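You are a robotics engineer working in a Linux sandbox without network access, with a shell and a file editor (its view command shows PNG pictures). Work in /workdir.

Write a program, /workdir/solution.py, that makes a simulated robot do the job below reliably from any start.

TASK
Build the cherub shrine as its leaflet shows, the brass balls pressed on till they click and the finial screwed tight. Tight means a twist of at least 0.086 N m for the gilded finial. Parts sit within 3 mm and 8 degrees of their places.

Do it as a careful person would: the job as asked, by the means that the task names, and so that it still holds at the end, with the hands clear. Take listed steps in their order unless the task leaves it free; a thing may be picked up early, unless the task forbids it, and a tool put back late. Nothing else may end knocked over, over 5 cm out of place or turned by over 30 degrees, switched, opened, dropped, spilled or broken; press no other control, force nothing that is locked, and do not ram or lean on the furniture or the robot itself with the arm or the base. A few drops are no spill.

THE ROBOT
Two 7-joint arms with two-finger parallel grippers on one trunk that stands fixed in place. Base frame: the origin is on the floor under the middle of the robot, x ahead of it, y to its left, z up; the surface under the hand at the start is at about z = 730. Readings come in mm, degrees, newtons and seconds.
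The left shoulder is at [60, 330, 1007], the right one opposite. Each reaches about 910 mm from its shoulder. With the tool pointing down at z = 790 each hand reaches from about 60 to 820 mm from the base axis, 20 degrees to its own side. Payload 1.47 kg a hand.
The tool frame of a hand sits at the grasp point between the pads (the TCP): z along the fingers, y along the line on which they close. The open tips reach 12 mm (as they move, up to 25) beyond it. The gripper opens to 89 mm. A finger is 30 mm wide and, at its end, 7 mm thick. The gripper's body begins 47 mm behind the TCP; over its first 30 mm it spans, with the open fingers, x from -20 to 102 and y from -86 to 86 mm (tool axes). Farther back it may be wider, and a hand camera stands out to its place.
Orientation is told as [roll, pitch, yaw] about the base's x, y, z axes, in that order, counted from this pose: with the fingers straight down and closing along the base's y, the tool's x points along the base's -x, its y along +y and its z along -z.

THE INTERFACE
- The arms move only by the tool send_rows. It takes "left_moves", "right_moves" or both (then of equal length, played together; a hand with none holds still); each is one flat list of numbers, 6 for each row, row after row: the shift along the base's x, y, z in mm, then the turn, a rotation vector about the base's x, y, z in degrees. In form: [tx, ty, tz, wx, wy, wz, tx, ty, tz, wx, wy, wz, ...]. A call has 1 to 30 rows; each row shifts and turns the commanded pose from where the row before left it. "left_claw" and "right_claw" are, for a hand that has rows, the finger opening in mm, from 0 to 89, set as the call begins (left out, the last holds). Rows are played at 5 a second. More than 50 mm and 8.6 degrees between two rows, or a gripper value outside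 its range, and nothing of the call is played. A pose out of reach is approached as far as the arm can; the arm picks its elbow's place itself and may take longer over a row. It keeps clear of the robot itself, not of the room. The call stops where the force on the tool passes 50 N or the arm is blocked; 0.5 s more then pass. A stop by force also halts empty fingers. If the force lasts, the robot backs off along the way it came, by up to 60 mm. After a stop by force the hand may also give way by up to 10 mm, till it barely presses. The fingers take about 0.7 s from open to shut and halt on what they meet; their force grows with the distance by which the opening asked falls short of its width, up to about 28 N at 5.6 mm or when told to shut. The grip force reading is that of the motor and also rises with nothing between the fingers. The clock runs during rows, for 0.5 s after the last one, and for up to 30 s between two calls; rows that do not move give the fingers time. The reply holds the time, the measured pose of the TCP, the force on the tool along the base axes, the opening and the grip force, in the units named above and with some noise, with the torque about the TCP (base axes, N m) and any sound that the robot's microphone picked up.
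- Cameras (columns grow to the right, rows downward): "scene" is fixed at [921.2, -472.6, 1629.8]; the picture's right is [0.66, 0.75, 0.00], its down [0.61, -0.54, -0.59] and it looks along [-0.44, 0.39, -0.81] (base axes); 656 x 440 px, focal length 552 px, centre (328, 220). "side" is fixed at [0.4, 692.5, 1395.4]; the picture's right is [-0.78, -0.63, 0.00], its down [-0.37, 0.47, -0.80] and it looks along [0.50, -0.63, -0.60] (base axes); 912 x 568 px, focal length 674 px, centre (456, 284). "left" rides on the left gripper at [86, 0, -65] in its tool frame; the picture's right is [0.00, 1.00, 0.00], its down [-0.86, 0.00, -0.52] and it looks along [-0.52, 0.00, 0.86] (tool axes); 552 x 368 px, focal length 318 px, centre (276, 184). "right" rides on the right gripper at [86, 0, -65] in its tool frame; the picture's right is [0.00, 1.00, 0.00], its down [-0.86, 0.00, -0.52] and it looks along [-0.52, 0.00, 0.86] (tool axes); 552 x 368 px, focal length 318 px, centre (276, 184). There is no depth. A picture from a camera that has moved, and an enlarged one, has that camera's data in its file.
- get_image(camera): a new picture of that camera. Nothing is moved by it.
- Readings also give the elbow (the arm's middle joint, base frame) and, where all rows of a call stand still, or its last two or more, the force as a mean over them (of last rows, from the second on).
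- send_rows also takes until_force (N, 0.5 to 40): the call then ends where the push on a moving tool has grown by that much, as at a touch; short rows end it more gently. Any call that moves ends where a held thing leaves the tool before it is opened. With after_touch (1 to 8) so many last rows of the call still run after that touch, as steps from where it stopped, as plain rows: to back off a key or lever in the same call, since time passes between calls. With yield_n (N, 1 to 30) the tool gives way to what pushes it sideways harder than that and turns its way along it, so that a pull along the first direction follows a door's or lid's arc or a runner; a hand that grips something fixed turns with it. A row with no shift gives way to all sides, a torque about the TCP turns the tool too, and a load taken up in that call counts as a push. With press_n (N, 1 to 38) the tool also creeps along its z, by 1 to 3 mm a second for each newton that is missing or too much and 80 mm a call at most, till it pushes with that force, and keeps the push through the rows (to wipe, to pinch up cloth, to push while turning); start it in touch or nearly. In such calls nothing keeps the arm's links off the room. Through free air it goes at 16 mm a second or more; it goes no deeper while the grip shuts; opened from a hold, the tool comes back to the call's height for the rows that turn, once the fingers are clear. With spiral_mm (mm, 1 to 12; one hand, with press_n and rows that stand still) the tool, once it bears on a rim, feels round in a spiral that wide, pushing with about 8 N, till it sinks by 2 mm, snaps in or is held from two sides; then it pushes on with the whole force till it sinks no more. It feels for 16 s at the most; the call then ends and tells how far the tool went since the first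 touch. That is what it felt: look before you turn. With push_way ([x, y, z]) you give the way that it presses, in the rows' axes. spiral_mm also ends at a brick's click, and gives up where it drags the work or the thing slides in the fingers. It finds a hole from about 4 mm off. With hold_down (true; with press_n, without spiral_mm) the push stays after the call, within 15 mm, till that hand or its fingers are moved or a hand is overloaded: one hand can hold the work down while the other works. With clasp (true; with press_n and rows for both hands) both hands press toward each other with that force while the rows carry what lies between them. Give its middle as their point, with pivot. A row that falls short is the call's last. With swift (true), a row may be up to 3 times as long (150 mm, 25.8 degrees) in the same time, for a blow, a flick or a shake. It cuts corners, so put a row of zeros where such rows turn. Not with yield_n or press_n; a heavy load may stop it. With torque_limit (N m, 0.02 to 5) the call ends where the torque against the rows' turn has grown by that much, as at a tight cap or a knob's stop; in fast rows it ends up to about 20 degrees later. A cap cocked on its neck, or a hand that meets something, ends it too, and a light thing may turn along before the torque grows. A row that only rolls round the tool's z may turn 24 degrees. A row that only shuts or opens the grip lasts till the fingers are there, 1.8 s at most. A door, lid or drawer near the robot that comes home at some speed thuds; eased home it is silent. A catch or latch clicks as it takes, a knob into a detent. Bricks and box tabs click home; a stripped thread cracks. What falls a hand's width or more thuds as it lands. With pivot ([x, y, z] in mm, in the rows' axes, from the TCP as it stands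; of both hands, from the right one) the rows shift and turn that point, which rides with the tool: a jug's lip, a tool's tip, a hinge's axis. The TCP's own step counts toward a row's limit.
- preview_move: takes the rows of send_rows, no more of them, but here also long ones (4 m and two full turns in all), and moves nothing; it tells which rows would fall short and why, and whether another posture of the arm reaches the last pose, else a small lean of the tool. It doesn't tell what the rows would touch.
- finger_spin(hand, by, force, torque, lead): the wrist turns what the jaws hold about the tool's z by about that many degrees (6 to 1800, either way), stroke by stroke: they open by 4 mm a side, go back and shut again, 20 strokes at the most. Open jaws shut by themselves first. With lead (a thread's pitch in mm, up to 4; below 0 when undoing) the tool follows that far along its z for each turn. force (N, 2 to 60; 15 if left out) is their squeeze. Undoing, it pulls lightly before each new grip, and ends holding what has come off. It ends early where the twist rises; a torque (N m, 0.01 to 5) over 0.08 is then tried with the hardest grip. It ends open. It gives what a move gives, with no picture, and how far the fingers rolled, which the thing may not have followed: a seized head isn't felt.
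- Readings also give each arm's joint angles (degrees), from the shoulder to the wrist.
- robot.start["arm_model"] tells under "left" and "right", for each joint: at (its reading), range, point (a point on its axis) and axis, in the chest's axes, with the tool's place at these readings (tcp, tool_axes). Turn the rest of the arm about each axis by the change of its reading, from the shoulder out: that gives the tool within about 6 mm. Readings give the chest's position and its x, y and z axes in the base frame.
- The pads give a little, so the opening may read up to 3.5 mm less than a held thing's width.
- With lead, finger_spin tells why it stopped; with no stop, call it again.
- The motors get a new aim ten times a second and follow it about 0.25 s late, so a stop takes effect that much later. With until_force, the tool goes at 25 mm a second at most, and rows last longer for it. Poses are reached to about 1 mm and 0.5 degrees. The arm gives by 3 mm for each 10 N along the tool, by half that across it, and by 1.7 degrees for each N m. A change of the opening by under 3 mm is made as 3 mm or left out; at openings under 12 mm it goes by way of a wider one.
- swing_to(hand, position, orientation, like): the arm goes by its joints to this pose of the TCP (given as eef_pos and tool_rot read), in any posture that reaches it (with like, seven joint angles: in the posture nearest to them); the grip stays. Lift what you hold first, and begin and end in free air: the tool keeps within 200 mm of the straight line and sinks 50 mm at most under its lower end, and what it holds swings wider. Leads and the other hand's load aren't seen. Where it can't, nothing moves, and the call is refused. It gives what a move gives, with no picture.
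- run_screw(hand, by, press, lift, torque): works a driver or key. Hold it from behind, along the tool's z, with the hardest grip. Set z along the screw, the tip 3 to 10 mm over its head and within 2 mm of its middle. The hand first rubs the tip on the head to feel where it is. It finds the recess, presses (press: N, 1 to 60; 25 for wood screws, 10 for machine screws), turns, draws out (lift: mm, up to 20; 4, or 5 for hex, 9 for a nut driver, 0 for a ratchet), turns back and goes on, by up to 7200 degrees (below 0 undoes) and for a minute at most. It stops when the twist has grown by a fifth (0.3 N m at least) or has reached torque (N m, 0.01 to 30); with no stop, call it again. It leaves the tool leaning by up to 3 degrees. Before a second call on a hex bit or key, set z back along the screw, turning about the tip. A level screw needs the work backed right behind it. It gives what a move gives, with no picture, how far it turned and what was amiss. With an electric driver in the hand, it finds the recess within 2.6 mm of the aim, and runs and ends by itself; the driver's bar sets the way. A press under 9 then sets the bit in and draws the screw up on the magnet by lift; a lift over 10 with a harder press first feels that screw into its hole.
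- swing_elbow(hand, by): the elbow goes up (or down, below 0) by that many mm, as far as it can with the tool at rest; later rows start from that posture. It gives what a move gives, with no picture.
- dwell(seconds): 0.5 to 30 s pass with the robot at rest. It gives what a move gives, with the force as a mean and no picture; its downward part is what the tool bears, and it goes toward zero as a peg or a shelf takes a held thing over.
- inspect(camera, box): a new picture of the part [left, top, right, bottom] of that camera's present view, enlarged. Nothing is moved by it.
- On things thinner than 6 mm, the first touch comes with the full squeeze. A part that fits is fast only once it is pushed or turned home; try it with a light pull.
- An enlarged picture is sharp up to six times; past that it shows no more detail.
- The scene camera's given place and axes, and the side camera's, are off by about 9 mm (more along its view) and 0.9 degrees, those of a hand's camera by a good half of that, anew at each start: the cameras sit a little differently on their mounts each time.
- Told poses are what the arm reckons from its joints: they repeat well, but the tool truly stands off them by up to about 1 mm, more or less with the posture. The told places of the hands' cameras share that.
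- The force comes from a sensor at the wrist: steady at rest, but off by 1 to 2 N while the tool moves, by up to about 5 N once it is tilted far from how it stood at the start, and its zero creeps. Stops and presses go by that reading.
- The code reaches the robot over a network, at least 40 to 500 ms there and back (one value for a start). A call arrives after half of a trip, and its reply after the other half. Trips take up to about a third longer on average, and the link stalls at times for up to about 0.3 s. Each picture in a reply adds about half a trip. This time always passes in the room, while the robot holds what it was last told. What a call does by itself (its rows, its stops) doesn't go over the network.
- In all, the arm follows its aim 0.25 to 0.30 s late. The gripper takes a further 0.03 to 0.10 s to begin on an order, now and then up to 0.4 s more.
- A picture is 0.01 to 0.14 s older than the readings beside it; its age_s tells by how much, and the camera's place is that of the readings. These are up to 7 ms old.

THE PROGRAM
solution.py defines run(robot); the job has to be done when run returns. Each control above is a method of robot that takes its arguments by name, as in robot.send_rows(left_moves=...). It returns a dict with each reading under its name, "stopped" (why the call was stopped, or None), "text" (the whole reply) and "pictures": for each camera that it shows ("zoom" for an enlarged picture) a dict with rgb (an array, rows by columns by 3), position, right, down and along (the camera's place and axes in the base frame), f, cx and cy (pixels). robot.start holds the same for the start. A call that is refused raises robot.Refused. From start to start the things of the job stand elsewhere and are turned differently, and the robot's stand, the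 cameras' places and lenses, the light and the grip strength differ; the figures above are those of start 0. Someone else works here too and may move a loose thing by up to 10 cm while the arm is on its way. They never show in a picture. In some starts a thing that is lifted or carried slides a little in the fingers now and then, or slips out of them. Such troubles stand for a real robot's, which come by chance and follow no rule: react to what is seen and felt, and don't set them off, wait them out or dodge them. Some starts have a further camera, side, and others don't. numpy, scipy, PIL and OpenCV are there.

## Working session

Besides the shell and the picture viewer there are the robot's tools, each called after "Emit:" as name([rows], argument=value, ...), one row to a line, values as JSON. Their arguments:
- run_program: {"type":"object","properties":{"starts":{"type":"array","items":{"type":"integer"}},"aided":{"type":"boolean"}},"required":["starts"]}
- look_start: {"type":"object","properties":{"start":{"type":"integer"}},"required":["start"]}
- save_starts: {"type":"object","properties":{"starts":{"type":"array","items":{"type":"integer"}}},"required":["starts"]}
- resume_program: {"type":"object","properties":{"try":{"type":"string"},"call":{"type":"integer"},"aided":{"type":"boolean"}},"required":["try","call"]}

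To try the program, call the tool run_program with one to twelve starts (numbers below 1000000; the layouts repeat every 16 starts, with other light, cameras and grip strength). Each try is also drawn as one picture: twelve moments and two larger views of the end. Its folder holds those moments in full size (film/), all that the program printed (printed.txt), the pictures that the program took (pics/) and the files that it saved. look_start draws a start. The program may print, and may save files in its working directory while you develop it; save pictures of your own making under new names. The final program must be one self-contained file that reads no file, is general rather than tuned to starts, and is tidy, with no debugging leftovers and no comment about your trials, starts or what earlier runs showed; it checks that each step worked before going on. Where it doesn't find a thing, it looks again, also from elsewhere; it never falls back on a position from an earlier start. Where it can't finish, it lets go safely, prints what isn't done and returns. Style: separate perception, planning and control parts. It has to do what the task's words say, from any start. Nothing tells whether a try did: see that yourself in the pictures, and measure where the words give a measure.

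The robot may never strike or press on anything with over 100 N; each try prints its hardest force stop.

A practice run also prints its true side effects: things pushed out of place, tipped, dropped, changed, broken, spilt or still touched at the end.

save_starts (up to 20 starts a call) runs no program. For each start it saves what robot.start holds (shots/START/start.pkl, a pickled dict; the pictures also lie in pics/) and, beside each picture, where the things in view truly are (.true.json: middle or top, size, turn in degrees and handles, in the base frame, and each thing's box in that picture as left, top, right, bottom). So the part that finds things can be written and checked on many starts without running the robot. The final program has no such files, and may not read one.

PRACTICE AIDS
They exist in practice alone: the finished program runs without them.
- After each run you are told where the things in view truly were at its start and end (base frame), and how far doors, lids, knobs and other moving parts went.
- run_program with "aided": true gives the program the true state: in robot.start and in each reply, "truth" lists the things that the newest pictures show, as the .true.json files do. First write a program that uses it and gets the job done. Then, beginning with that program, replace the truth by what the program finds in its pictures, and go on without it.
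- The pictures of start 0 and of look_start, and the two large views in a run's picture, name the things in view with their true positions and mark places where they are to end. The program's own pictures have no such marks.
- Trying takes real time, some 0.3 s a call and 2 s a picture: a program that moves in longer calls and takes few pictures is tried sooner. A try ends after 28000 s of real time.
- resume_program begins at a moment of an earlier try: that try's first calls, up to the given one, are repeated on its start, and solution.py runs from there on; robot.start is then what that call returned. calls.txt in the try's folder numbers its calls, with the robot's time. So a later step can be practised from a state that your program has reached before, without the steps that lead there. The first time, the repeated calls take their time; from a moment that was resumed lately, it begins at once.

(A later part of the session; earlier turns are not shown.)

```bash
cd /workdir; cat src/00_head.py src/10_geometry.py src/20_kit.py
```

```text
"""Builds the cherub shrine in the order of its leaflet."""

import copy
import itertools
from collections import Counter
from dataclasses import dataclass, replace
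from functools import cached_property, lru_cache

import cv2
import numpy as np
from scipy import ndimage
from scipy.sparse import csgraph
from scipy.spatial.transform import Rotation

# ---------------------------------------------------------------------------
# Geometry. Poses are 4 x 4 matrices; lengths are in mm and angles in degrees.
# ---------------------------------------------------------------------------

UP = np.array([0.0, 0.0, 1.0])
inverse = np.linalg.inv


def length(vectors):
    return np.linalg.norm(vectors, axis=-1)


def unit(vectors):
    vectors = np.asarray(vectors, float)
    return vectors / (length(vectors)[..., None] + 1e-12)


def shift(x=0.0, y=0.0, z=0.0):
    pose = np.eye(4)
    pose[:3, 3] = x, y, z
    return pose


def turn(x=0.0, y=0.0, z=0.0):
    """The turn by a rotation vector."""
    pose = np.eye(4)
    pose[:3, :3] = cv2.Rodrigues(np.radians([x, y, z]))[0]
    return pose


def turn_between(start, end):
    """The rotation vector, in base axes, from one pose to another."""
    return Rotation.from_matrix(end[:3, :3] @ start[:3, :3].T).as_rotvec(degrees=True)


def turned(pose, vector, about=None):
    """The pose turned about a point (its own origin if none is given)."""
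    about = pose[:3, 3] if about is None else about
    return shift(*about) @ turn(*vector) @ shift(*-about) @ pose


def angle_between(first, second):
    return np.degrees(np.arccos(np.clip((unit(first) * unit(second)).sum(-1), -1, 1)))


def yaw_of(pose):
    return np.degrees(np.arctan2(pose[1, 0], pose[0, 0]))


def transform(pose, points):
    return np.asarray(points, float) @ pose[:3, :3].T + pose[:3, 3]


def interpolate(image, places):
    """Bilinear samples of an image at an array of (column, row) places."""
    count = places.size // 2
    grid = np.zeros((count // 256 + 1, 256, 2), np.float32)
    grid.reshape(-1, 2)[:count] = places.reshape(-1, 2)
    values = cv2.remap(image, grid, None, cv2.INTER_LINEAR, borderMode=cv2.BORDER_REPLICATE)
    return values.reshape(-1, *image.shape[2:])[:count].reshape(places.shape[:-1] + image.shape[2:])


def rectangle(width, depth, x=0.0, y=0.0):
    return np.array([(-1, -1), (1, -1), (1, 1), (-1, 1)]) * (width / 2, depth / 2) + (x, y)


def oval(width, depth, x=0.0, y=0.0, corners=24):
    angles = np.linspace(0, 2 * np.pi, corners, endpoint=False)
    return np.c_[x + width / 2 * np.cos(angles), y + depth / 2 * np.sin(angles)]


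def arch(width, foot, top):
    angles = np.linspace(0, np.pi, 25)
    bow = np.c_[np.cos(angles), np.sin(angles) - 1] * width / 2 + (0, top)
    return np.r_[[(-width / 2, foot), (width / 2, foot)], bow]


class Section:
    """A plane figure: an outline and holes, all given anticlockwise."""

    def __init__(self, outline, holes=()):
        loops = [np.array(outline, float)] + [np.array(hole, float)[::-1] for hole in holes]
        self.starts = np.concatenate(loops)
        self.ends = np.concatenate([np.roll(loop, -1, 0) for loop in loops])
        before = np.concatenate([np.roll(loop, 1, 0) for loop in loops])
        self.normals = unit(self.ends - self.starts)[:, ::-1] * (1, -1)
        self.normals_before = unit(self.starts - before)[:, ::-1] * (1, -1)
        self.low, self.high = self.starts.min(0) - 12, self.starts.max(0) + 12
        self.cell = (self.high - self.low).max() / 160

    @cached_property
    def _table(self):
        """On a grid: the signed distance and the way from the nearest point of the rim."""
        axes = [np.arange(a, b + self.cell, self.cell) for a, b in zip(self.low, self.high)]
        grid = axes[0] + 1j * axes[1][:, None]
        nearest, winding = np.full(grid.shape, 1e9 + 0j), 0.0
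        for start, end in zip(self.starts @ (1, 1j), self.ends @ (1, 1j)):
            away = grid - start - np.clip(((grid - start) / (end - start)).real, 0, 1) * (end - start)
            nearest = np.where(abs(away) < abs(nearest), away, nearest)
            winding = winding + np.angle((end - grid) * np.conj(start - grid))
        signed = np.where(winding > np.pi, -1, 1) * abs(nearest)
        return np.dstack([signed, nearest.real, nearest.imag]).astype(np.float32)

    def distance(self, places):
        inside = np.minimum(np.maximum(places, self.low), self.high)
        values = interpolate(self._table, (inside - self.low) / self.cell)
        away = places - inside + values[:, 1:]
        return np.where(values[:, 0] < 11, values[:, 0],
                        np.maximum(values[:, 0], np.hypot(away[:, 0], away[:, 1])))


class Prism:
    """A section drawn out along z.

    Like every solid it has `edges`, each with two ends and the normals of its two faces.
    """

    def __init__(self, outline, bottom, top, holes=(), pose=np.eye(4), drawn=True):
        self.section, self.bottom, self.top = Section(outline, holes), bottom, top
        self.pose, self.into, self.drawn = pose, inverse(pose), drawn
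        section = self.section

        def at(places, z):
            return np.c_[places, np.full(len(places), z)]

        walls = at(section.normals, 0)
        rims = [np.stack([at(section.starts, z), at(section.ends, z), walls, 0 * walls + UP * way], 1)
                for z, way in ((bottom, -1), (top, 1))]
        posts = np.stack([at(section.starts, bottom), at(section.starts, top), walls,
                          at(section.normals_before, 0)], 1)
        self.edges = np.concatenate(rims + [posts])

    def distance(self, points):
        points = transform(self.into, points)
        across = self.section.distance(points[:, :2])
        along = np.maximum(self.bottom - points[:, 2], points[:, 2] - self.top)
        return np.where((across > 0) & (along > 0), np.hypot(across, along), np.maximum(across, along))


class Lathe:
    """A profile of (radius, height) corners turned about z."""

    def __init__(self, profile, pose=np.eye(4), drawn=True, sides=36):
        self.section = section = Section(profile)
        self.pose, self.into, self.drawn = pose, inverse(pose), drawn

        def at(places, step):
            angles = (np.arange(sides)[:, None] + step) * 2 * np.pi / sides
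            return np.stack([places[:, 0] * np.cos(angles), places[:, 0] * np.sin(angles),
                             places[:, 1] + 0 * angles], -1).reshape(-1, 3)

        rings = np.stack([at(section.starts, 0), at(section.starts, 1),
                          at(section.normals, 0.5), at(section.normals_before, 0.5)], 1)
        ribs = np.stack([at(section.starts, 0), at(section.ends, 0),
                         at(section.normals, -0.5), at(section.normals, 0.5)], 1)
        edges = np.concatenate([rings, ribs])
        self.edges = edges[length(edges[:, :2, :2]).max(1) > 1e-6]

    def distance(self, points):
        points = transform(self.into, points)
        points[:, 1] = np.hypot(points[:, 0], points[:, 1])
        return self.section.distance(points[:, 1:])


def plate(outline, front, back, holes=(), drawn=True):
    """An upright prism: its outline is in (x, z) and it reaches from y = front to back."""
    return Prism(outline, -back, -front, holes, turn(x=90), drawn)


class Shape:
    """A rigid body made of solids."""

    def __init__(self, *solids):
        self.solids = solids
        placed = [solid.edges @ solid.pose[:3, :3].T + np.outer((1, 1, 0, 0), solid.pose[:3, 3])
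                  for solid in solids]
        self.corners = np.concatenate(placed)[:, 0]
        self.edges = np.concatenate([edges for edges, solid in zip(placed, solids) if solid.drawn])
        self.sharp = angle_between(self.edges[:, 2], self.edges[:, 3]) > 50
        self.low, self.high = self.corners.min(0), self.corners.max(0)
        self.middle = (self.low + self.high) / 2
        self.radius = length(self.corners - self.middle).max()
        self.hulls = [edges[:, 0] for edges in placed]

    def distance(self, points):
        return np.min([solid.distance(points) for solid in self.solids], axis=0)

    def contour(self, eye, count):
        """Evenly spread points on the edges that face an eye.

        Gives the points, the edges' directions, their outward normals and the points'
        spacing. What hides the points is not considered.
        """
        starts, ends, first, second = self.edges.transpose(1, 0, 2)
        sight = unit(eye - (starts + ends) / 2)
        facing = np.array([(first * sight).sum(1) > 0, (second * sight).sum(1) > 0])
        rim = facing[0] != facing[1]
        sizes = length(np.cross(ends - starts, sight)) * (rim | self.sharp & facing[0])
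        run = np.cumsum(sizes)
        marks = (np.arange(count) + np.random.default_rng(0).random(count)) * run[-1] / count
        index = np.searchsorted(run, marks)
        along = (ends - starts)[index]
        points = ends[index] - along * ((run[index] - marks) / sizes[index])[:, None]
        return points, unit(along), unit(first[index] + second[index]), run[-1] / count

    def hides(self, points, eye):
        """Which points this shape hides from an eye."""
        ways = unit(eye - points) + 1e-9
        spans = np.array([(self.low - points) / ways, (self.high - points) / ways])
        gone = np.maximum(spans.min(0).max(1), 0)
        limit = np.minimum(spans.max(0).min(1), length(eye - points))
        hidden = np.zeros(len(points), bool)
        live = np.flatnonzero(gone < limit)
        while len(live):
            room = self.distance(points[live] + ways[live] * gone[live, None])
            hidden[live] = room < 0
            gone[live] += room + np.minimum(0.5 + 0.2 * gone[live], 2.5)
            live = live[(room >= 0) & (gone[live] < limit[live])]
        return hidden


@dataclass(eq=False)
class Body:
    """A shape at a pose."""

    shape: Shape
    pose: np.ndarray

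    @property
    def middle(self):
        return transform(self.pose, self.shape.middle)

    @property
    def corners(self):
        return transform(self.pose, self.shape.corners)

    @property
    def bounds(self):
        half = abs(self.pose[:3, :3]) @ (self.shape.high - self.shape.low) / 2
        return self.middle - half, self.middle + half

    def distance(self, points, within=np.inf):
        """Signed distances; beyond `within` they are only lower bounds."""
        points = transform(inverse(self.pose), points)
        room = length(np.maximum(np.maximum(self.shape.low - points, points - self.shape.high), 0))
        near = room < within
        if near.any():
            room[near] = self.shape.distance(points[near])
        return room

    def hides(self, points, eye):
        if not (length(np.cross(unit(points - eye), self.middle - eye)) < self.shape.radius).any():
            return np.zeros(len(points), bool)
        into = inverse(self.pose)
        return self.shape.hides(transform(into, points), transform(into, eye))


def joined(bodies):
    """One shape made of several bodies."""
    solids = []
    for body in bodies:
        for solid in map(copy.copy, body.shape.solids):
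            solid.pose = body.pose @ solid.pose
            solid.into = inverse(solid.pose)
            solids.append(solid)
    return Shape(*solids)
# ---------------------------------------------------------------------------
# What is known beforehand: the gripper, the bench, the kit and its leaflet
# ---------------------------------------------------------------------------

DOWN = np.diag([-1.0, 1.0, -1.0, 1.0])
CAMERA = shift(86, 0, -65) @ turn(y=-31.1) @ turn(z=90)
WIDEST = 89.0
SIDES = (-1, 1)


def box(width, depth, bottom, top, x=0.0, y=0.0, **options):
    return Prism(rectangle(width, depth, x, y), bottom, top, **options)


def rod(radius, bottom, top, x=0.0, y=0.0):
    profile = [(0, bottom), (radius, bottom), (radius, top - 1.2), (radius - 1, top), (0, top)]
    return Lathe(profile, shift(x, y), sides=24)


def tip_reach(gap):
    """How far the fingertips reach beyond the TCP."""
    return np.sqrt(55 ** 2 - ((gap - 18) / 2) ** 2) - 30


def _finger():
    def layer(half_width, root, tip, corner, inner, outer):
        angles = np.linspace(0, np.pi / 2, 4)
        bend = corner * np.c_[np.cos(angles) - 1, np.sin(angles) - 1] + (half_width, tip)
        return plate(np.r_[[(-half_width, root), (half_width, root)], bend, bend[::-1] * (-1, 1)], inner, outer)

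    exact = Shape(layer(14.7, -38.7, -1.33, 2.7, 0.2, 2), layer(16.05, -40.1, 0, 4, 2, 7.15),
                  layer(7.7, -48, -7.6, 6, 7.15, 14.27), box(24, 14, -60, -40.5, y=10, drawn=False))
    return exact, Shape(box(33, 8, -41, 0.3, y=3.4), box(17, 8, -41, -7, y=10.5), box(32, 18, -60, -38, y=9))


FINGER, FINGER_HULL = _finger()


def fingers(gap, tool=np.eye(4), shape=FINGER_HULL):
    return [Body(shape, tool @ turn(z=angle) @ shift(0, gap / 2, tip_reach(gap))) for angle in (0, 180)]


@lru_cache
def hand_balls(gap):
    """Balls (x, y, z, radius) that cover the hand, the bulky ones with room to spare."""
    finger = [(x, 3.4, z, 3.6) for x in (-12.4, -6.2, 0, 6.2, 12.4) for z in (-3.6, -10)]
    finger += [(x, 3.4, z, 3.8) for x in (-12.4, 12.4) for z in (-17, -24, -31)]
    finger += [(0, 7.4, z, 7.4) for z in (-14, -23, -32)]
    finger += [(-8, 10, -44, 10), (8, 10, -44, 10), (0, 23, -57, 11), (0, 37, -68, 12), (0, 29, -84, 13)]
    finger = np.array(finger) + (0, gap / 2, tip_reach(max(gap - 10, 18)), 0)
    body = [(x, y, -62, 18) for x in (-11, 11) for y in (-36, -18, 0, 18, 36)]
    body += [(0, y, z, radius) for y in (-22, 22) for z, radius in ((-88, 36), (-116, 39), (-146, 42))]
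    body += [(0, 0, -178, 56), (-43, 0, -92, 22), (-43, 0, -112, 22),
             (95, 0, -82, 24), (72, 0, -98, 13), (54, 0, -110, 13)]
    return np.r_[finger, finger * (1, -1, 1, 1), body]


@dataclass
class Grip:
    """A place to hold a part. Unturned, the fingers point down and close along the part's y.

    `depths` are how far the fingertips may go past the centre, the best first.
    """

    centre: tuple
    width: float
    depths: tuple
    asides: tuple = ()
    turned: tuple = (0, 0, 0)
    cost: float = 0.0


@dataclass(eq=False)
class Kind:
    """A kind of part. Its origin is the middle of its underside and its front faces -y.

    `rests` are the turns in which it can lie still, `engagement` is how far it slides
    onto or into its seat, and `play` is how closely it has to be brought over that.
    """

    name: str
    colour: str
    shape: Shape
    grips: tuple = ()
    engagement: float = 0.0
    rests: tuple = ((0, 0, 0),)
    round: bool = False
    reversible: bool = False
    play: float = 0.5


STANDING, LYING, ON_ITS_BACK, UPENDED = (0, 0, 0), (90, 0, 0), (-90, 0, 0), (180, 0, 0)

# The bench is told from the middle of its board's top, with x away from the robot.
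TABLE_HEIGHT, BOARD_THICKNESS, STAND_DEPTH = 730.0, 12.0, 14.0
BOARD = Kind("board", "board", Shape(box(330, 740, -BOARD_THICKNESS, 0)))
STANDS = Shape(box(24, 110, 0, 8, 130, -300), box(21.6, 49.6, 0, 9, 50, -290),
               *[box(19.6, 31.4, 0, STAND_DEPTH, x, -145) for x in (50, 120)],
               *[box(28, 28, 0, 12.5, -30, y) for y in (-262, -318)])
TABLE = Shape(box(820, 1190, -300, -BOARD_THICKNESS, 197, -100))
WALL = Shape(box(2400, 600, -300, 1200, 200, -995))
LEAFLET = Kind("leaflet", "print", Shape(
    Prism(rectangle(424, 3, 0, 1.5), 1.7, 304, pose=turn(x=-30)),
    Prism([(3, 0), (152, 0), (152, 258)], -210, 210, pose=turn(z=90) @ turn(x=90), drawn=False)))

RODS = [(70 * side, y) for y in (50, -10) for side in SIDES]
PINS = [(66 * side, -48) for side in SIDES]

PLINTH = Kind("plinth", "dark", Shape(
    box(190, 140, 0, 0.01), box(190, 140, 0, 10.6, drawn=False),
    box(188.1, 138.1, 11.6, 11.7, holes=[rectangle(184.25, 134.25)]),
    box(181.5, 131.5, 10, 19.6, drawn=False), box(181.5, 131.5, 19.6, 19.7, holes=[rectangle(37.8, 9.5, 0, -51.7)]),
    *[rod(2.3, 20, 70, *place) for place in RODS], *[rod(2.3, 20, 26.8, *place) for place in PINS]))

_HALF_LEG = [(2.8, 0), (10.05, 0), (10.45, 1), (10.45, 4), (8.45, 6), (9.85, 10.5)]
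LEG = Kind("leg", "brass", Shape(Lathe(_HALF_LEG + [(10.45, 15)] + [(r, 30 - z) for r, z in _HALF_LEG[::-1]])),
           [Grip((0, 0, 18), 21, (13, 6), (6, 10.5))], 50, (STANDING, LYING), round=True, reversible=True, play=0.7)

_LUG = [(-14, 12), (14, 12), (14, 22), (7, 27.5), (0, 29.5), (-7, 27.5), (-14, 22)]
DECK = Kind("deck", "dark", Shape(
    box(164, 84, 0, 12, holes=[rectangle(98.5, 52, 0, 8), rectangle(95.4, 11.5, 0, -26)]
        + [oval(6.15, 6.15, x, y - 20) for x, y in RODS]),
    box(110, 76, 0, 4, drawn=False),
    *[Prism(_LUG, 72, 80, pose=turn(z=90 * side) @ turn(x=90)) for side in SIDES]),
    [Grip((0, 0, 7), 84, (5.5,), (20, 40))]
    + [Grip((76 * side, 0, 21), 8, (7,), turned=(0, 0, 90), cost=12) for side in SIDES], 20, play=0.9)

CASE = Kind("timer case", "gilded", Shape(
    plate(arch(93.2, 0, 121.5), -25, -24.99), plate(arch(81, 0, 116.6), 24.99, 25),
    *[plate(arch(93.2 - 12.2 * part, 0, 121.5 - 4.9 * part), -25, 50 * part - 25, drawn=False)
      for part in (0.25, 0.5, 0.75, 1)],
    *[box(28, 14, 81, 97, 56 * side, 4.2, holes=[rectangle(14.7, 6.7, 59.1 * side, 4.2)]) for side in SIDES],
    Lathe([(0, 119), (10, 119), (10, 123), (0, 123)]), rod(2.9, 123, 147.5)),
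    [Grip((0, 0, 108), 50, (14,)), Grip((0, 0, 137), 6, (10, 5), turned=(0, 0, 90), cost=6),
     Grip((0, 15, 50), 84, (5,), turned=(0, 0, 90), cost=10)], 8, (STANDING, LYING, ON_ITS_BACK), play=0.6)

BALL = Kind("ball", "brass", Shape(Lathe(
    [(0, 10), (2.5, 10), (2.5, 1.2), (3.5, 0), (8, 0), (8, 0.8), (9.1, 5), (9.55, 8.7), (9.3, 12.8),
     (7.1, 16.8), (3.7, 18.8), (0, 19.8)])),
    [Grip((0, 0, 9), 19, (7.5, 5.5), (6, 10.5))], 8, (STANDING, LYING, UPENDED), round=True, play=0.7)

PANEL = Kind("cherub panel", "dark", Shape(
    plate(arch(93.4, 8, 131.5), 0.2, 3.2), box(94, 10, 0, 8), plate(oval(84, 72, 0, 48), -11, 0.2, drawn=False)),
    [Grip((0, 1.7, 127), 3, (4,), (5,))], 8, (ON_ITS_BACK, LYING))

_WING = [(-6.7, 14), (6.5, 14), (16.3, 17.2), (21.6, 15.9), (24.6, 21.5), (32.1, 21.8), (33.1, 29.3),
         (42.5, 32.5), (42.5, 39.4), (51.6, 46.9), (48.2, 52.1), (57.6, 66.3), (38, 64.3), (18.5, 58.7),
         (4.2, 48.4), (-4.7, 31.5)]
WING = Kind("wing", "white", Shape(plate(np.add(_WING, (0, 0.8)), -2.8, 2.8), box(13.8, 6, 0, 14.8)),
            [Grip((12, 0, 37), 5.6, (12, 6))], 14, (LYING, ON_ITS_BACK), play=0.35)

_TEETH = [transform(turn(z=22.5 * tooth), (*corner, 0))[:2]
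          for tooth in range(16) for corner in ((16.1, -2.1), (19, -1), (19, 1), (16.1, 2.1))]
COG = Kind("cog", "red", Shape(
    Prism(_TEETH, 0, 2.9, [oval(22, 22)]), Lathe([(3.27, 0), (8, 0), (8, 11), (7, 12), (3.27, 12)])),
    [Grip((0, 0, 9), 16, (5, 3.5), (6, 10.5)), Grip((0, 0, 2), 37, (1.5,), cost=8)], 24.5, round=True)

FINIAL = Kind("finial", "brass", Shape(Lathe(
    [(0, 12), (3.2, 12), (3.2, 0), (12.2, 0), (12.8, 1.5), (12.8, 12.7), (4, 19.7), (5.5, 24), (1, 33.7), (0, 33.7)])),
    [Grip((0, 0, 8.5), 25.6, (7, 5), (6, 10.5))], 12, (STANDING, LYING), round=True)

CUP = Kind("cup", "brass", Shape(Lathe(
    [(0, 8), (2.7, 8), (2.7, 0), (11, 0), (11, 2), (7.5, 4), (7.5, 9), (11, 11), (11, 23), (8.3, 23), (7.4, 22),
     (7.4, 11.2), (0, 11.2)])),
    [Grip((0, 0, 17), 22, (9, 5), (6, 10.5))], 7, (STANDING, LYING, UPENDED), round=True)

CANDLE = Kind("candle", "white", Shape(Lathe(
    [(0, 0), (7, 0), (7, 44.6), (4.7, 47.5), (0.5, 49.5), (0.5, 53.4), (0, 53.4)])),
    [Grip((0, 0, 32), 14, (13, 4), (6, 10.5))], 12, (STANDING, LYING), round=True)

MEDALLION = Kind("medallion", "dark", Shape(
    plate(oval(55.7, 31.2, 0, 27.7, 40), -2.5, 2.5), box(35.8, 7.8, 0, 13.7),
    plate(oval(53, 29.6, 0, 27.7, 40), -2.6, -2.5, holes=[oval(49.3, 26.6, 0, 27.7, 40)])),
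    [Grip((0, 0, 31), 5, (12, 6)), Grip((0, 0, 27.7), 56, (10, 5), (8,), turned=(0, 0, 90), cost=3)],
    9, (LYING, ON_ITS_BACK))

LARGE = (PLINTH, DECK, CASE, PANEL)
SMALL = (LEG, BALL, CUP, FINIAL, CANDLE, COG, WING, MEDALLION)
FLOORS = {PLINTH: (20,), DECK: (4, 12)}
IN_STANDS = [(PANEL, shift(130, -300) @ turn(z=-90)), (MEDALLION, shift(50, -290) @ turn(z=-90)),
             *[(WING, shift(x, -145, 0.4) @ turn(z=-90) @ turn(y=3)) for x in (50, 120)]]


@dataclass(eq=False)
class Step:
    """A part, its seat as told from the plinth, and the number of the step whose part guides it."""

    kind: Kind
    seat: np.ndarray
    host: int = 0


STEPS = [
    Step(PLINTH, np.eye(4)),
    *[Step(LEG, shift(*place, 20)) for place in RODS],
    Step(DECK, shift(0, 20, 50)),
    *[Step(BALL, shift(*place, 62)) for place in RODS],
    Step(CASE, shift(0, 28, 54), 5),
    Step(PANEL, shift(0, -6, 54), 5),
    Step(WING, shift(59.1, 32.2, 137), 10),
    Step(WING, shift(-59.1, 32.2, 137) @ turn(z=180), 10),
    Step(COG, shift(0, 28, 177), 10),
    Step(FINIAL, shift(0, 28, 189), 10),
    *[Step(CUP, shift(*place, 20)) for place in PINS],
    *[Step(CANDLE, shift(*place, 31.2), host) for place, host in zip(PINS, (16, 17))],
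    Step(MEDALLION, shift(0, -51.7, 11)),
]
```

```bash
cd /workdir; cat src/30_fit.py src/35_find.py src/40_scene.py
```

```text
# ---------------------------------------------------------------------------
# Perception: fitting a shape's edges to pictures
# ---------------------------------------------------------------------------

OPPONENT = np.array([[0.33, 0.34, 0.33], [0.7, -0.7, 0.0], [0.4, 0.4, -0.8]], np.float32)


class View:
    """A picture with its camera.

    `doubt` is how far the camera may stand off its pose, and `cast` is the hue in which
    it shows the board.
    """

    def __init__(self, picture, pose, hiders=(), doubt=0.3, cast=(0, 0)):
        self.pose, self.hiders, self.doubt, self.cast = pose, list(hiders), doubt, cast
        self.focal = picture["f"]
        self.centre = np.array([picture["cx"], picture["cy"]]) - 0.5
        self.rgb = np.ascontiguousarray(picture["rgb"])

    @property
    def eye(self):
        return self.pose[:3, 3]

    def from_tool(self, mount, hiders=()):
        """The same picture, told in the frame of the tool that carries the camera."""
        view = copy.copy(self)
        view.pose, view.hiders, view.doubt = mount, list(hiders), 0
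        return view

    def project(self, points):
        local = (points - self.eye) @ self.pose[:3, :3]
        return self.centre + self.focal * local[..., :2] / np.maximum(local[..., 2:], 1e-3)

    def contains(self, points, border=3):
        pixels = self.project(points)
        return ((pixels > border) & (pixels < np.array(self.rgb.shape[1::-1]) - 1 - border)).all(-1)

    def pixel_size(self, point):
        return max((point - self.eye) @ self.pose[:3, 2], 60) / self.focal

    def on_level(self, pixels, z):
        """Where the rays through pixels meet a level plane."""
        rays = (pixels - self.centre) / self.focal @ self.pose[:3, :2].T + self.pose[:3, 2]
        return self.eye + rays * (z - self.eye[2]) / np.minimum(rays[..., 2:], -1e-3)

    def visible(self, points, bodies=()):
        seen = self.contains(points)
        for body in (*bodies, *self.hiders):
            if seen.any():
                seen[seen] = ~body.hides(points[seen], self.eye)
        return seen


@lru_cache(maxsize=24)
def slopes_of(view, blur):
    """A view's colour gradients at one scale, and the gradient that counts as a faint edge."""
    smooth = cv2.GaussianBlur(cv2.transform(view.rgb.astype(np.float32), OPPONENT), (0, 0), blur)
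    across, down = (cv2.Sobel(smooth, -1, *order, scale=blur / 3) for order in ((1, 0), (0, 1)))
    grain = np.percentile(length(across[::7, ::7]), 35)
    return across, down, 2 * grain + 0.02 * smooth[..., 0] + 0.4


class Trace:
    """A body's visible edges in one view, and the picture's edges beside them."""

    def __init__(self, body, view, hiders=(), count=300):
        self.view = view
        eye = transform(inverse(body.pose), view.eye)
        inside = view.contains(transform(body.pose, body.shape.contour(eye, 200)[0])).mean()
        points, ways, normals, self.spacing = body.shape.contour(eye, int(count / max(inside, 0.1)))
        lifted = transform(body.pose, points + 0.35 * normals)
        seen = view.visible(lifted, [body, *hiders])
        self.points, self.ways = points[seen], ways[seen]
        self.pixel = view.pixel_size(lifted[seen].mean(0) if seen.any() else body.middle)

    def search(self, pose, spread):
        """Finds the edges of the picture to both sides of each point."""
        view = self.view
        self.spread = max(spread, 0.9 * self.pixel)
        self.origins = transform(pose, self.points)
        ways = self.ways @ pose[:3, :3].T
        self.sides = unit(np.cross(ways, self.origins - view.eye))
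        pixels = view.project(self.origins)
        along = unit(view.project(self.origins + ways) - pixels).astype(np.float32)[:, None, None]
        step = max(self.spread / 6, 0.7 * self.pixel)
        half = int(3 * self.spread / step) + 2
        offsets = np.arange(-half, half + 1) * step
        places = pixels[:, None] + (view.project(self.origins + self.sides) - pixels)[:, None] * offsets[:, None]
        blur = 1.0 if step < 1.6 * self.pixel else 2.5
        across, down, faint = (interpolate(image, places) for image in slopes_of(view, blur))
        crossing = length(across * along[..., 1] - down * along[..., 0])
        skew = length(across * along[..., 0] + down * along[..., 1])
        before, here, after = crossing[:, :-2], crossing[:, 1:-1], crossing[:, 2:]
        peak = (here > before) & (here >= after)
        power = np.maximum(here ** 2 - 6 * skew[:, 1:-1] ** 2, 0) * peak
        self.quality = power / (here ** 2 + faint[:, 1:-1] ** 2)
        self.pull = self.quality * np.sqrt(np.minimum(here / faint[:, 1:-1], 9))
        self.offsets = offsets[1:-1] + peak * step * (after - before) / (4 * here - 2 * (before + after) + 1e-6)

    def _nearness(self, pose):
        gone = ((transform(pose, self.points) - self.origins) * self.sides).sum(1)
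        gaps = self.offsets - gone[:, None]
        return gaps, np.exp(-0.5 * (gaps / self.spread) ** 2)

    def misses(self, pose):
        """For each point: the way to its likely edge, and the trust in that."""
        gaps, nearness = self._nearness(pose)
        weights = nearness * self.pull
        total = weights.sum(1)
        return (weights * gaps).sum(1) / (total + 1e-9), total / (total + 0.4)

    def support(self, pose):
        """For each point: how well the picture has an edge there, from 0 to 1."""
        return (self._nearness(pose)[1] * self.quality).max(1, initial=0)


@dataclass
class Fit:
    """A fitted pose, the share of its edges that the pictures bear out, and their length."""

    pose: np.ndarray
    support: float
    extent: float

    @property
    def evidence(self):
        return (self.support - 0.35) * self.extent


def fit(body, views, slack, reach, hiders=(), pivot=None, count=300):
    """Moves a body till its edges lie on those in the views.

    `slack` is how far it is expected to be off: three shifts and three turns about its
    middle or a `pivot`. Edges are sought from about `reach` away.
    """
    frame = shift(*(body.middle if pivot is None else pivot))
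    spreads = np.geomspace(max(reach, 0.3), 0.25, 2 + int(np.log2(max(reach, 0.3) / 0.25)))
    doubts = np.r_[slack, np.repeat([view.doubt for view in views], 3)]
    prior = 1 / np.maximum(doubts, 1e-4) ** 2
    state, pose, traces = np.zeros(len(prior)), body.pose, []
    for stage, spread in enumerate(spreads):
        if stage in (0, len(spreads) - 2):
            traces = [Trace(Body(body.shape, pose), view, hiders, count) for view in views]
        drifts = state[6:].reshape(-1, 3)
        for trace, drift in zip(traces, drifts):
            trace.search(shift(*drift) @ pose, spread)
        for _ in range(3):
            normal, pull = np.diag(prior), -prior * state
            for index, (trace, drift) in enumerate(zip(traces, drifts)):
                misses, trust = trace.misses(shift(*drift) @ pose)
                levers = np.radians(np.cross(trace.origins - frame[:3, 3], trace.sides))
                rows = np.c_[trace.sides, levers, trace.sides]
                weighted = rows.T * trust / (2 * trace.spread ** 2)
                own = np.r_[:6, 6 + 3 * index:9 + 3 * index]
                normal[np.ix_(own, own)] += weighted @ rows
                pull[own] += weighted @ misses
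            state += np.linalg.solve(normal, pull)
            pose = frame @ shift(*state[:3]) @ turn(*state[3:6]) @ inverse(frame) @ body.pose
    extent = sum(len(trace.points) * trace.spacing for trace in traces)
    borne = sum(trace.support(shift(*drift) @ pose).sum() * trace.spacing
                for trace, drift in zip(traces, state[6:].reshape(-1, 3)))
    return Fit(pose, borne / (extent + 2), extent)


def firmness(body, view, hiders, point):
    """How well a view fixes a standing body's place near a point: the length of edge for the worst direction."""
    trace = Trace(body, view, hiders, 200)
    points = transform(body.pose, trace.points)
    sides = unit(np.cross(trace.ways @ body.pose[:3, :3].T, points - view.eye))
    rows = np.c_[sides[:, :2], np.cross(points - point, sides)[:, 2] / 30]
    return np.linalg.eigvalsh(rows.T @ rows)[0] * trace.spacing
# ---------------------------------------------------------------------------
# Perception: finding things by their colour and outline
# ---------------------------------------------------------------------------

TABLE_HUE = np.array([-0.245, -0.2])
COLOURS = ("table", "board", "brass", "red", "white", "dark", "gilded", "print")


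def hues_of(view):
    """How red, how yellow and how bright each pixel is, as logarithms."""
    red, green, blue = cv2.split(np.log(cv2.GaussianBlur(view.rgb.astype(np.float32), (0, 0), 1) + 8))
    return red - green, (red + green) / 2 - blue, np.maximum(red, green)


def colour_cast(view):
    """The board's hue in a picture that shows much of it and of the table."""
    bins = np.linspace(-0.6, 0.8, 141)
    counts = ndimage.gaussian_filter(np.histogram2d(*map(np.ravel, hues_of(view)[:2]), bins)[0], 1.5)
    paired = counts * ndimage.shift(counts, -100 * TABLE_HUE, order=1)
    return bins[list(np.unravel_index(paired.argmax(), paired.shape))] + 0.005


@lru_cache(maxsize=64)
def colours_of(view):
    """For each pixel, one bit for each of the COLOURS that it has."""
    red, yellow, bright = hues_of(view)
    red, yellow = red - view.cast[0], yellow - view.cast[1]
    green, tan = red < -0.18, np.hypot(red, yellow) < 0.05
    ground = (bright + 0.2 * green)[green | tan]
    bright = bright - (np.percentile(ground[::9], 70) if len(ground) > 5000 else np.percentile(bright, 97))
    table, board = green & (bright > -1), tan & (bright > -0.7)
    cog = (red > 0.12) & (red > 0.55 * yellow)
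    brass = (yellow > 0.15 - 0.2 * np.minimum(bright, 0)) & ~cog
    white = (yellow < -0.045) & (bright > -0.25) & ~green
    dark = ((bright < -0.65) | (yellow < -0.17) & (bright < -0.25)) & ~(table | brass | cog)
    glare = (bright > 0.15) & ~(white | green)
    masks = (table, board, brass, cog | glare & ~brass, white, dark, dark | brass | glare, ~(table | board))
    return sum(mask.astype(np.uint8) << bit for bit, mask in enumerate(masks))


class Carving:
    """For the points of a grid over the table: in what share of the views each has a colour.

    Views in which a known body covers the point are left out.
    """

    def __init__(self, views, bodies, low, high, cell):
        self.views, self.low, self.cell = views, np.array(low, float), cell
        self.size = tuple(int(cells) + 1 for cells in (high - self.low) / cell)
        self.grid = self.low + cell * np.dstack(np.meshgrid(*map(np.arange, self.size)))
        self._images = [cv2.merge([colours_of(view), self._cover(view, bodies)]) for view in views]
        self._layers = {}

    @staticmethod
    def _cover(view, bodies):
        """For each pixel, up to which height over the table a known body hides things."""
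        cover = np.zeros(view.rgb.shape[:2], np.uint8)
        hulls = [transform(body.pose, hull) for body in (*bodies, *view.hiders) for hull in body.shape.hulls]
        for hull in sorted(hulls, key=lambda hull: hull[:, 2].max()):
            outline = cv2.convexHull(np.clip(view.project(hull), -9000, 9000).astype(np.int32))
            height = float(np.clip(hull[:, 2].max() - TABLE_HEIGHT, 0, 255))
            cv2.fillConvexPoly(cover, outline, height)
            cv2.polylines(cover, [outline], True, height, 4)
        return cover

    def layer(self, colour, z):
        height = round((z - TABLE_HEIGHT) / (1.5 * self.cell)) * 1.5 * self.cell
        if (colour, height) not in self._layers:
            hits, seen = np.zeros((2, *self.size[::-1]), np.uint8)
            plane = np.array([(self.cell, 0, self.low[0]), (0, self.cell, self.low[1]),
                              (0, 0, TABLE_HEIGHT + height), (0, 0, 1)])
            for view, image in zip(self.views, self._images):
                lens = np.c_[view.focal * np.eye(3, 2), (*view.centre, 1)]
                colours, cover = cv2.split(cv2.warpPerspective(
                    image, lens @ inverse(view.pose)[:3] @ plane, self.size,
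                    flags=cv2.INTER_NEAREST | cv2.WARP_INVERSE_MAP, borderValue=(0, 255)))
                free = cover <= int(np.clip(height - 2, 0, 254))
                seen += free
                hits += free & (colours >> COLOURS.index(colour))
            self._layers[colour, height] = hits / (seen + np.float32(0.2))
        return self._layers[colour, height]

    def share(self, colour, places, offsets):
        """For each place, the mean share of a colour at offsets from it (their z is absolute)."""
        cells = np.rint((places + offsets[:, None, :2] - self.low) / self.cell).astype(int)
        cells = np.clip(cells, 0, np.subtract(self.size, 1)) @ (1, self.size[0])
        return np.mean([self.layer(colour, z).take(row) for z, row in zip(offsets[:, 2], cells)], axis=0)


def resting(kind, rest):
    """The pose of a part that rests on the plane z = 0, its middle over the origin."""
    body = Body(kind.shape, turn(*rest))
    return shift(*-body.middle[:2], -body.corners[:, 2].min()) @ body.pose


@lru_cache(maxsize=None)
def template(kind, rest):
    """Points on top of a resting part, near its outline, and points in the air just beside it."""
    body = Body(kind.shape, resting(kind, rest))
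    high = body.bounds[1]
    step = 0.7 * (high[0] * high[1]) ** 0.25
    places = np.dstack(np.meshgrid(*[np.arange(-count, count + 1) * step for count in high[:2] // step + 3]))
    points = np.c_[places.reshape(-1, 2), np.full(places.size // 2, high[2])]
    falling = np.arange(len(points))
    while len(falling):
        room = body.distance(points[falling])
        points[falling, 2] -= np.maximum(room, 0) + 0.5
        falling = falling[(room > 0) & (points[falling, 2] > 0)]
    tops = points[:, 2].reshape(places.shape[:2])
    away, nearest = ndimage.distance_transform_edt(tops <= 0, return_indices=True)
    within = ndimage.distance_transform_edt(tops > 0)
    points = np.dstack([places, tops[tuple(nearest)]])
    return [np.random.default_rng(0).permutation(points[(depth > 0) & (depth < most)])[:70]
            for depth, most in ((within, 3), (away, 2))]


def distance_to(bodies, points):
    return np.min([body.distance(points, 30) for body in bodies], axis=0, initial=np.inf)


def proposals(carving, kind, levels, allowed, yaws, least=0.28):
    """Poses at which a part would account for the colours seen, with scores up to 1.

    `allowed` tells for points on a level whether the part could rest there.
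    """
    found = []
    for rest, level in itertools.product(kind.rests, levels):
        on, beside = template(kind, rest)
        patch = int(np.ptp(on[:, :2], axis=0).mean() * 0.7 / carving.cell) | 1
        seeds = cv2.blur(carving.layer(kind.colour, level + np.median(on[:, 2])), (patch, patch)) > 0.3
        places = carving.grid[seeds]
        places = places[allowed(np.c_[places, np.full(len(places), level)])]
        if not len(places):
            continue
        for yaw in [0] if kind.round and rest in (STANDING, UPENDED) else yaws:
            pose = shift(z=level) @ turn(z=yaw)
            scores = (carving.share(kind.colour, places, transform(pose, on))
                      - 0.8 * carving.share(kind.colour, places, transform(pose, beside)))
            while scores.max() > least:
                place = places[scores.argmax()]
                found.append((scores.max(), Thing(kind.shape, shift(*place) @ pose @ resting(kind, rest), kind)))
                scores[length(places - place) < kind.shape.radius] = 0
    return found


@dataclass(eq=False)
class Thing(Body):
    """A body of a known kind, and how well the pictures bore it out."""

    kind: Kind
    support: float = 1.0

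    def at(self, pose):
        return replace(self, pose=pose)

    @property
    def foot(self):
        """The corners of its underside."""
        return self.corners[self.shape.corners[:, 2] < 0.1]

    def angle_to(self, pose):
        """By how much it is turned from a pose, as far as that can be told."""
        if not self.kind.round:
            return length(turn_between(self.pose, pose))
        angle = angle_between(self.pose[:3, 2], pose[:3, 2])
        return min(angle, 180 - angle) if self.kind.reversible else angle

    def reversed(self):
        """The same thing the other way round, in which it is most easily mistaken."""
        axis = self.pose[:3, 0] if self.kind.round and abs(self.pose[2, 2]) > 0.9 else UP
        return self.at(turned(self.pose, 180 * axis, self.middle))

    def is_like(self, other):
        swing = np.radians(self.angle_to(other.pose)) * self.shape.radius
        return self.kind is other.kind and max(swing, length(self.middle - other.middle)) < 10


def best_views(body, views, hiders, count):
    """The views that show most of a body, from different places."""
    points = body.corners[::len(body.shape.corners) // 40 + 1]
    points = body.middle + 0.8 * (points - body.middle)
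    shares = [view.visible(points, hiders).mean() for view in views]
    ranked = sorted(zip(shares, views), key=lambda pair: -pair[0] ** 2 / pair[1].pixel_size(body.middle))
    return [view for share, view in ranked if share > 0.1][:count]


def recognise(guesses, views, hiders, reach):
    """Fits each guess and gives the one that the edges bear out best, with its fit."""
    def fitted(thing, reach, views):
        swivel = np.degrees(reach / thing.shape.radius)
        lean = 0 if abs(thing.pose[2, 2]) > 0.999 else swivel / 2
        result = fit(thing, views, [reach, reach, 0.3, lean, lean, swivel], reach, hiders, count=160)
        return replace(thing, pose=result.pose, support=result.support), result

    rough = sorted((fitted(guess, reach, views[:3]) for guess in guesses), key=lambda pair: -pair[1].evidence)
    return max((fitted(thing, 0.7 * reach, views) for thing, _ in rough[:3]), key=lambda pair: pair[1].evidence)


def find(proposed, views, bodies, reach, most=np.inf, rejected=None):
    """Tries proposals against the pictures' edges, the likeliest first, and gives the things found.

    What the edges don't bear out is added to `rejected`.
    """
    proposed = sorted(proposed, key=lambda pair: -pair[0])
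    things = []
    while proposed and len(things) < most:
        top, first = proposed[0]
        here = [length((thing.middle - first.middle)[:2]) < 0.7 * first.shape.radius for _, thing in proposed]
        guesses = []
        for score, thing in itertools.compress(proposed, here):
            if score > 0.7 * top and not any(map(thing.is_like, guesses)):
                guesses.append(thing)
        proposed = [pair for pair, near in zip(proposed, here) if not near]
        hiders = [*bodies, *things]
        shown = best_views(first, views, hiders, 3 if first.shape.radius < 60 else 6)
        thing, result = recognise(guesses, shown, hiders, reach)
        if result.support > max(0.25, 0.78 - top) and result.extent > 4 * thing.shape.radius:
            things.append(thing)
            room = thing.distance(np.reshape([other.middle for _, other in proposed], (-1, 3)))
            proposed = list(itertools.compress(proposed, room > 7))
        elif rejected is not None:
            rejected.append(first)
    return things
# ---------------------------------------------------------------------------
# Perception: what stands where
# ---------------------------------------------------------------------------

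LEVELS = (TABLE_HEIGHT, TABLE_HEIGHT + BOARD_THICKNESS)


def camera_mount(shots):
    """Where a hand's camera truly sits on it, from pictures of its fingers at known gaps."""
    poses, weights = [], []
    for view, gap in shots:
        body = Body(joined(fingers(gap, shape=FINGER)), np.eye(4))
        for reach in (5, 2, 0.4):
            result = fit(body, [view.from_tool(CAMERA)], [3, 3, 3, 0.6, 0.6, 0.6], reach, count=700)
            body.pose = result.pose
        poses.append(np.r_[result.pose[:3, 3], turn_between(np.eye(4), result.pose)])
        weights.append(result.support ** 4)
    mean = np.average(poses, 0, weights)
    return inverse(shift(*mean[:3]) @ turn(*mean[3:])) @ CAMERA


def find_bench(down, ahead):
    """The scene with its board and its leaflet, from views down and ahead; None if they don't show both."""
    carving = Carving(down, [], (100, -800), (1300, 800), 8)
    boards = proposals(carving, BOARD, LEVELS[:1], lambda points: points[:, 0] < 900, range(-20, 21, 4))
    for board in find(boards, down, [], 8, most=1):
        def behind(points):
            return (abs(transform(inverse(board.pose), points)[:, :2] - (300, 0)) < (110, 300)).all(1)

        leaflets = proposals(carving, LEAFLET, LEVELS[:1], behind, range(-120, -59, 4), least=0.15)
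        for leaflet in find(leaflets, down + ahead, [], 6, most=1):
            return Scene(board, leaflet)
    return None


def fit_held(held, view, gap, reach):
    """A part's pose between the fingers, from a view in the tool's frame."""
    pads = (tip_reach(gap) - 5) * UP
    lean = 2.5 if held.kind is CASE or held.kind is DECK and gap < 40 else 0.3
    return fit(held, [view], [reach, 0.3, 0.06, lean, reach, lean], reach, pivot=pads, count=400)


class Scene:
    """The bench, the loose parts, and the shrine: its plinth and the parts seated so far.

    `doubts` are places where something was seen but not recognised.
    """

    def __init__(self, board, leaflet):
        self.board, self.leaflet = board, leaflet
        self.table, self.stands, self.wall = (Body(shape, board.pose) for shape in (TABLE, STANDS, WALL))
        self.loose, self.shrine, self.doubts = [], [], []

    def bodies(self, without=()):
        bodies = (self.table, self.board, self.stands, self.wall, self.leaflet, *self.shrine, *self.loose)
        return [body for body in bodies if body not in without]

    def hiders(self, without=()):
        return self.bodies((self.table, self.wall, *without))

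    def seat(self, step):
        """The step's part as it is to sit on the shrine."""
        host = step.host if step.host < len(self.shrine) else 0
        return Thing(step.kind.shape, self.shrine[host].pose @ inverse(STEPS[host].seat) @ step.seat, step.kind)

    def sunk(self, thing):
        """How far a part has to be lifted before it is free to move sideways."""
        seats = [self.seat(step) for step in STEPS[len(self.shrine):] if step.kind is thing.kind]
        at_seat = any(length((seat.middle - thing.middle)[:2]) < 10 for seat in seats)
        return thing.kind.engagement if at_seat else STAND_DEPTH

    def surplus(self, held=()):
        """For each kind, how many more of it are known than the steps to come need."""
        counts = Counter(thing.kind for thing in (*self.loose, *held))
        counts.subtract(step.kind for step in STEPS[len(self.shrine):])
        return counts

    def move_host(self, host, pose):
        """Gives a part of the shrine a new pose and takes along what it carries."""
        motion = pose @ inverse(self.shrine[host].pose)
        self.shrine = [part.at(motion @ part.pose) if host in (0, number, STEPS[number].host) else part
                       for number, part in enumerate(self.shrine)]

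    def follow_host(self, host, views, reaches):
        """Fits a part of the shrine anew and tells whether it is there."""
        thing = self.shrine[host]
        fits = [fit(thing, views, [reach, reach, 0, 0, 0, reach / 2], reach, self.hiders([thing]), count=500)
                for reach in reaches]
        best = max(fits, key=lambda result: result.support)
        if best.support > 0.3:
            self.move_host(host, best.pose)
        return best.support > 0.3

    def glance_at(self, step, view):
        """A step's part as it sits, if one view leaves no doubt that it is in its seat."""
        seat = self.seat(step)
        result = fit(seat, [view], [1, 1, 0, 0, 0, 1], 1.5, self.hiders())
        part = seat.at(result.pose)
        return part if result.support > 0.45 and length(part.middle - seat.middle) < 2 else None

    def examine(self, step, views):
        """A step's part as views from several sides show it, in its seat or stuck above it."""
        seat = self.seat(step)
        fits = [fit(seat.at(shift(z=share * step.kind.engagement) @ seat.pose), views, [reach] * 6, reach, self.hiders())
                for share, reach in ((0, 1.5), (0, 4), (0.5, 4), (1, 4))]
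        best = max(fits, key=lambda result: result.support + 0.04 * (result is fits[0]))
        return replace(seat, pose=best.pose, support=best.support)

    def find_shrine(self, views):
        """Finds the shrine again after it has been moved and tells whether that worked."""
        plinth = self.shrine[0]
        whole = Kind("shrine", "gilded", joined([part.at(inverse(plinth.pose) @ part.pose) for part in self.shrine]))
        carving = Carving(views, [self.leaflet, *self.loose], plinth.middle[:2] - 260, plinth.middle[:2] + 260, 4)
        proposed = proposals(carving, whole, LEVELS[1:], lambda points: length(points - plinth.middle) < 150,
                             yaw_of(plinth.pose) + np.arange(-48, 49, 6), least=0.2)
        proposed.append((0.4, Thing(whole.shape, plinth.pose, whole)))
        found = find(proposed, views, self.hiders(self.shrine), 5, most=1)
        if found:
            self.move_host(0, found[0].pose)
        return bool(found)

    def is_gone(self, thing, views):
        hiders = self.hiders([thing])
        _, result = recognise([thing], best_views(thing, views, hiders, 3), hiders, 2)
        return result.extent > 4 * thing.shape.radius and result.support < 0.22

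    def take_stock(self, views, centre, radius):
        """Within a radius of a point: forgets the loose parts that are gone and finds those not yet known."""
        def within(points):
            return length((points - centre)[..., :2]) < radius

        def allowed(points):
            return (within(points) & (distance_to(floors, points - 2 * UP) < 4) & (self.wall.distance(points) > 40)
                    & (distance_to(self.hiders([self.stands]), points + 4 * UP) > -2.5))

        self.loose = [thing for thing in self.loose if not (within(thing.middle) and self.is_gone(thing, views))]
        self.doubts = [doubt for doubt in self.doubts if not within(doubt.middle)]
        for kind, pose in IN_STANDS:
            guess = Thing(kind.shape, self.board.pose @ pose, kind)
            if within(guess.middle) and self.surplus()[kind] < 0 and not any(map(guess.is_like, self.loose)):
                self.loose += find([(0.38, guess)], views, self.hiders(), 4)
        floors = [self.table, self.board, *[part for part in self.shrine if part.kind in FLOORS]]
        levels = LEVELS + tuple(part.pose[2, 3] + height for part in floors[2:] for height in FLOORS[part.kind])
        low, high = self.table.bounds
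        low, high = np.maximum(low - 80, centre - radius - 120)[:2], np.minimum(high + 80, centre + radius + 120)[:2]
        for kinds, cell, turns in ((LARGE, 4, 10), (SMALL, 2, 20)):
            surplus = self.surplus()
            kinds = [kind for kind in kinds if surplus[kind] < 0 or kind.colour == "brass" and kind in surplus]
            carving = Carving(views, [self.leaflet, *self.shrine, *self.loose], low, high, cell)
            proposed = [pair for kind in kinds
                        for pair in proposals(carving, kind, levels, allowed, range(0, 360, turns))]
            self.loose += find(proposed, views, self.hiders(), 1.25 * cell, rejected=self.doubts)
        self.doubts = [doubt for doubt in self.doubts if self.table.distance(doubt.middle[None] - 200 * UP)[0] < -40]
        plinths = [thing for thing in self.loose if thing.kind is PLINTH]
        if plinths:
            self.shrine = [max(plinths, key=lambda thing: thing.support)]
            self.loose = [thing for thing in self.loose if thing not in plinths]
```

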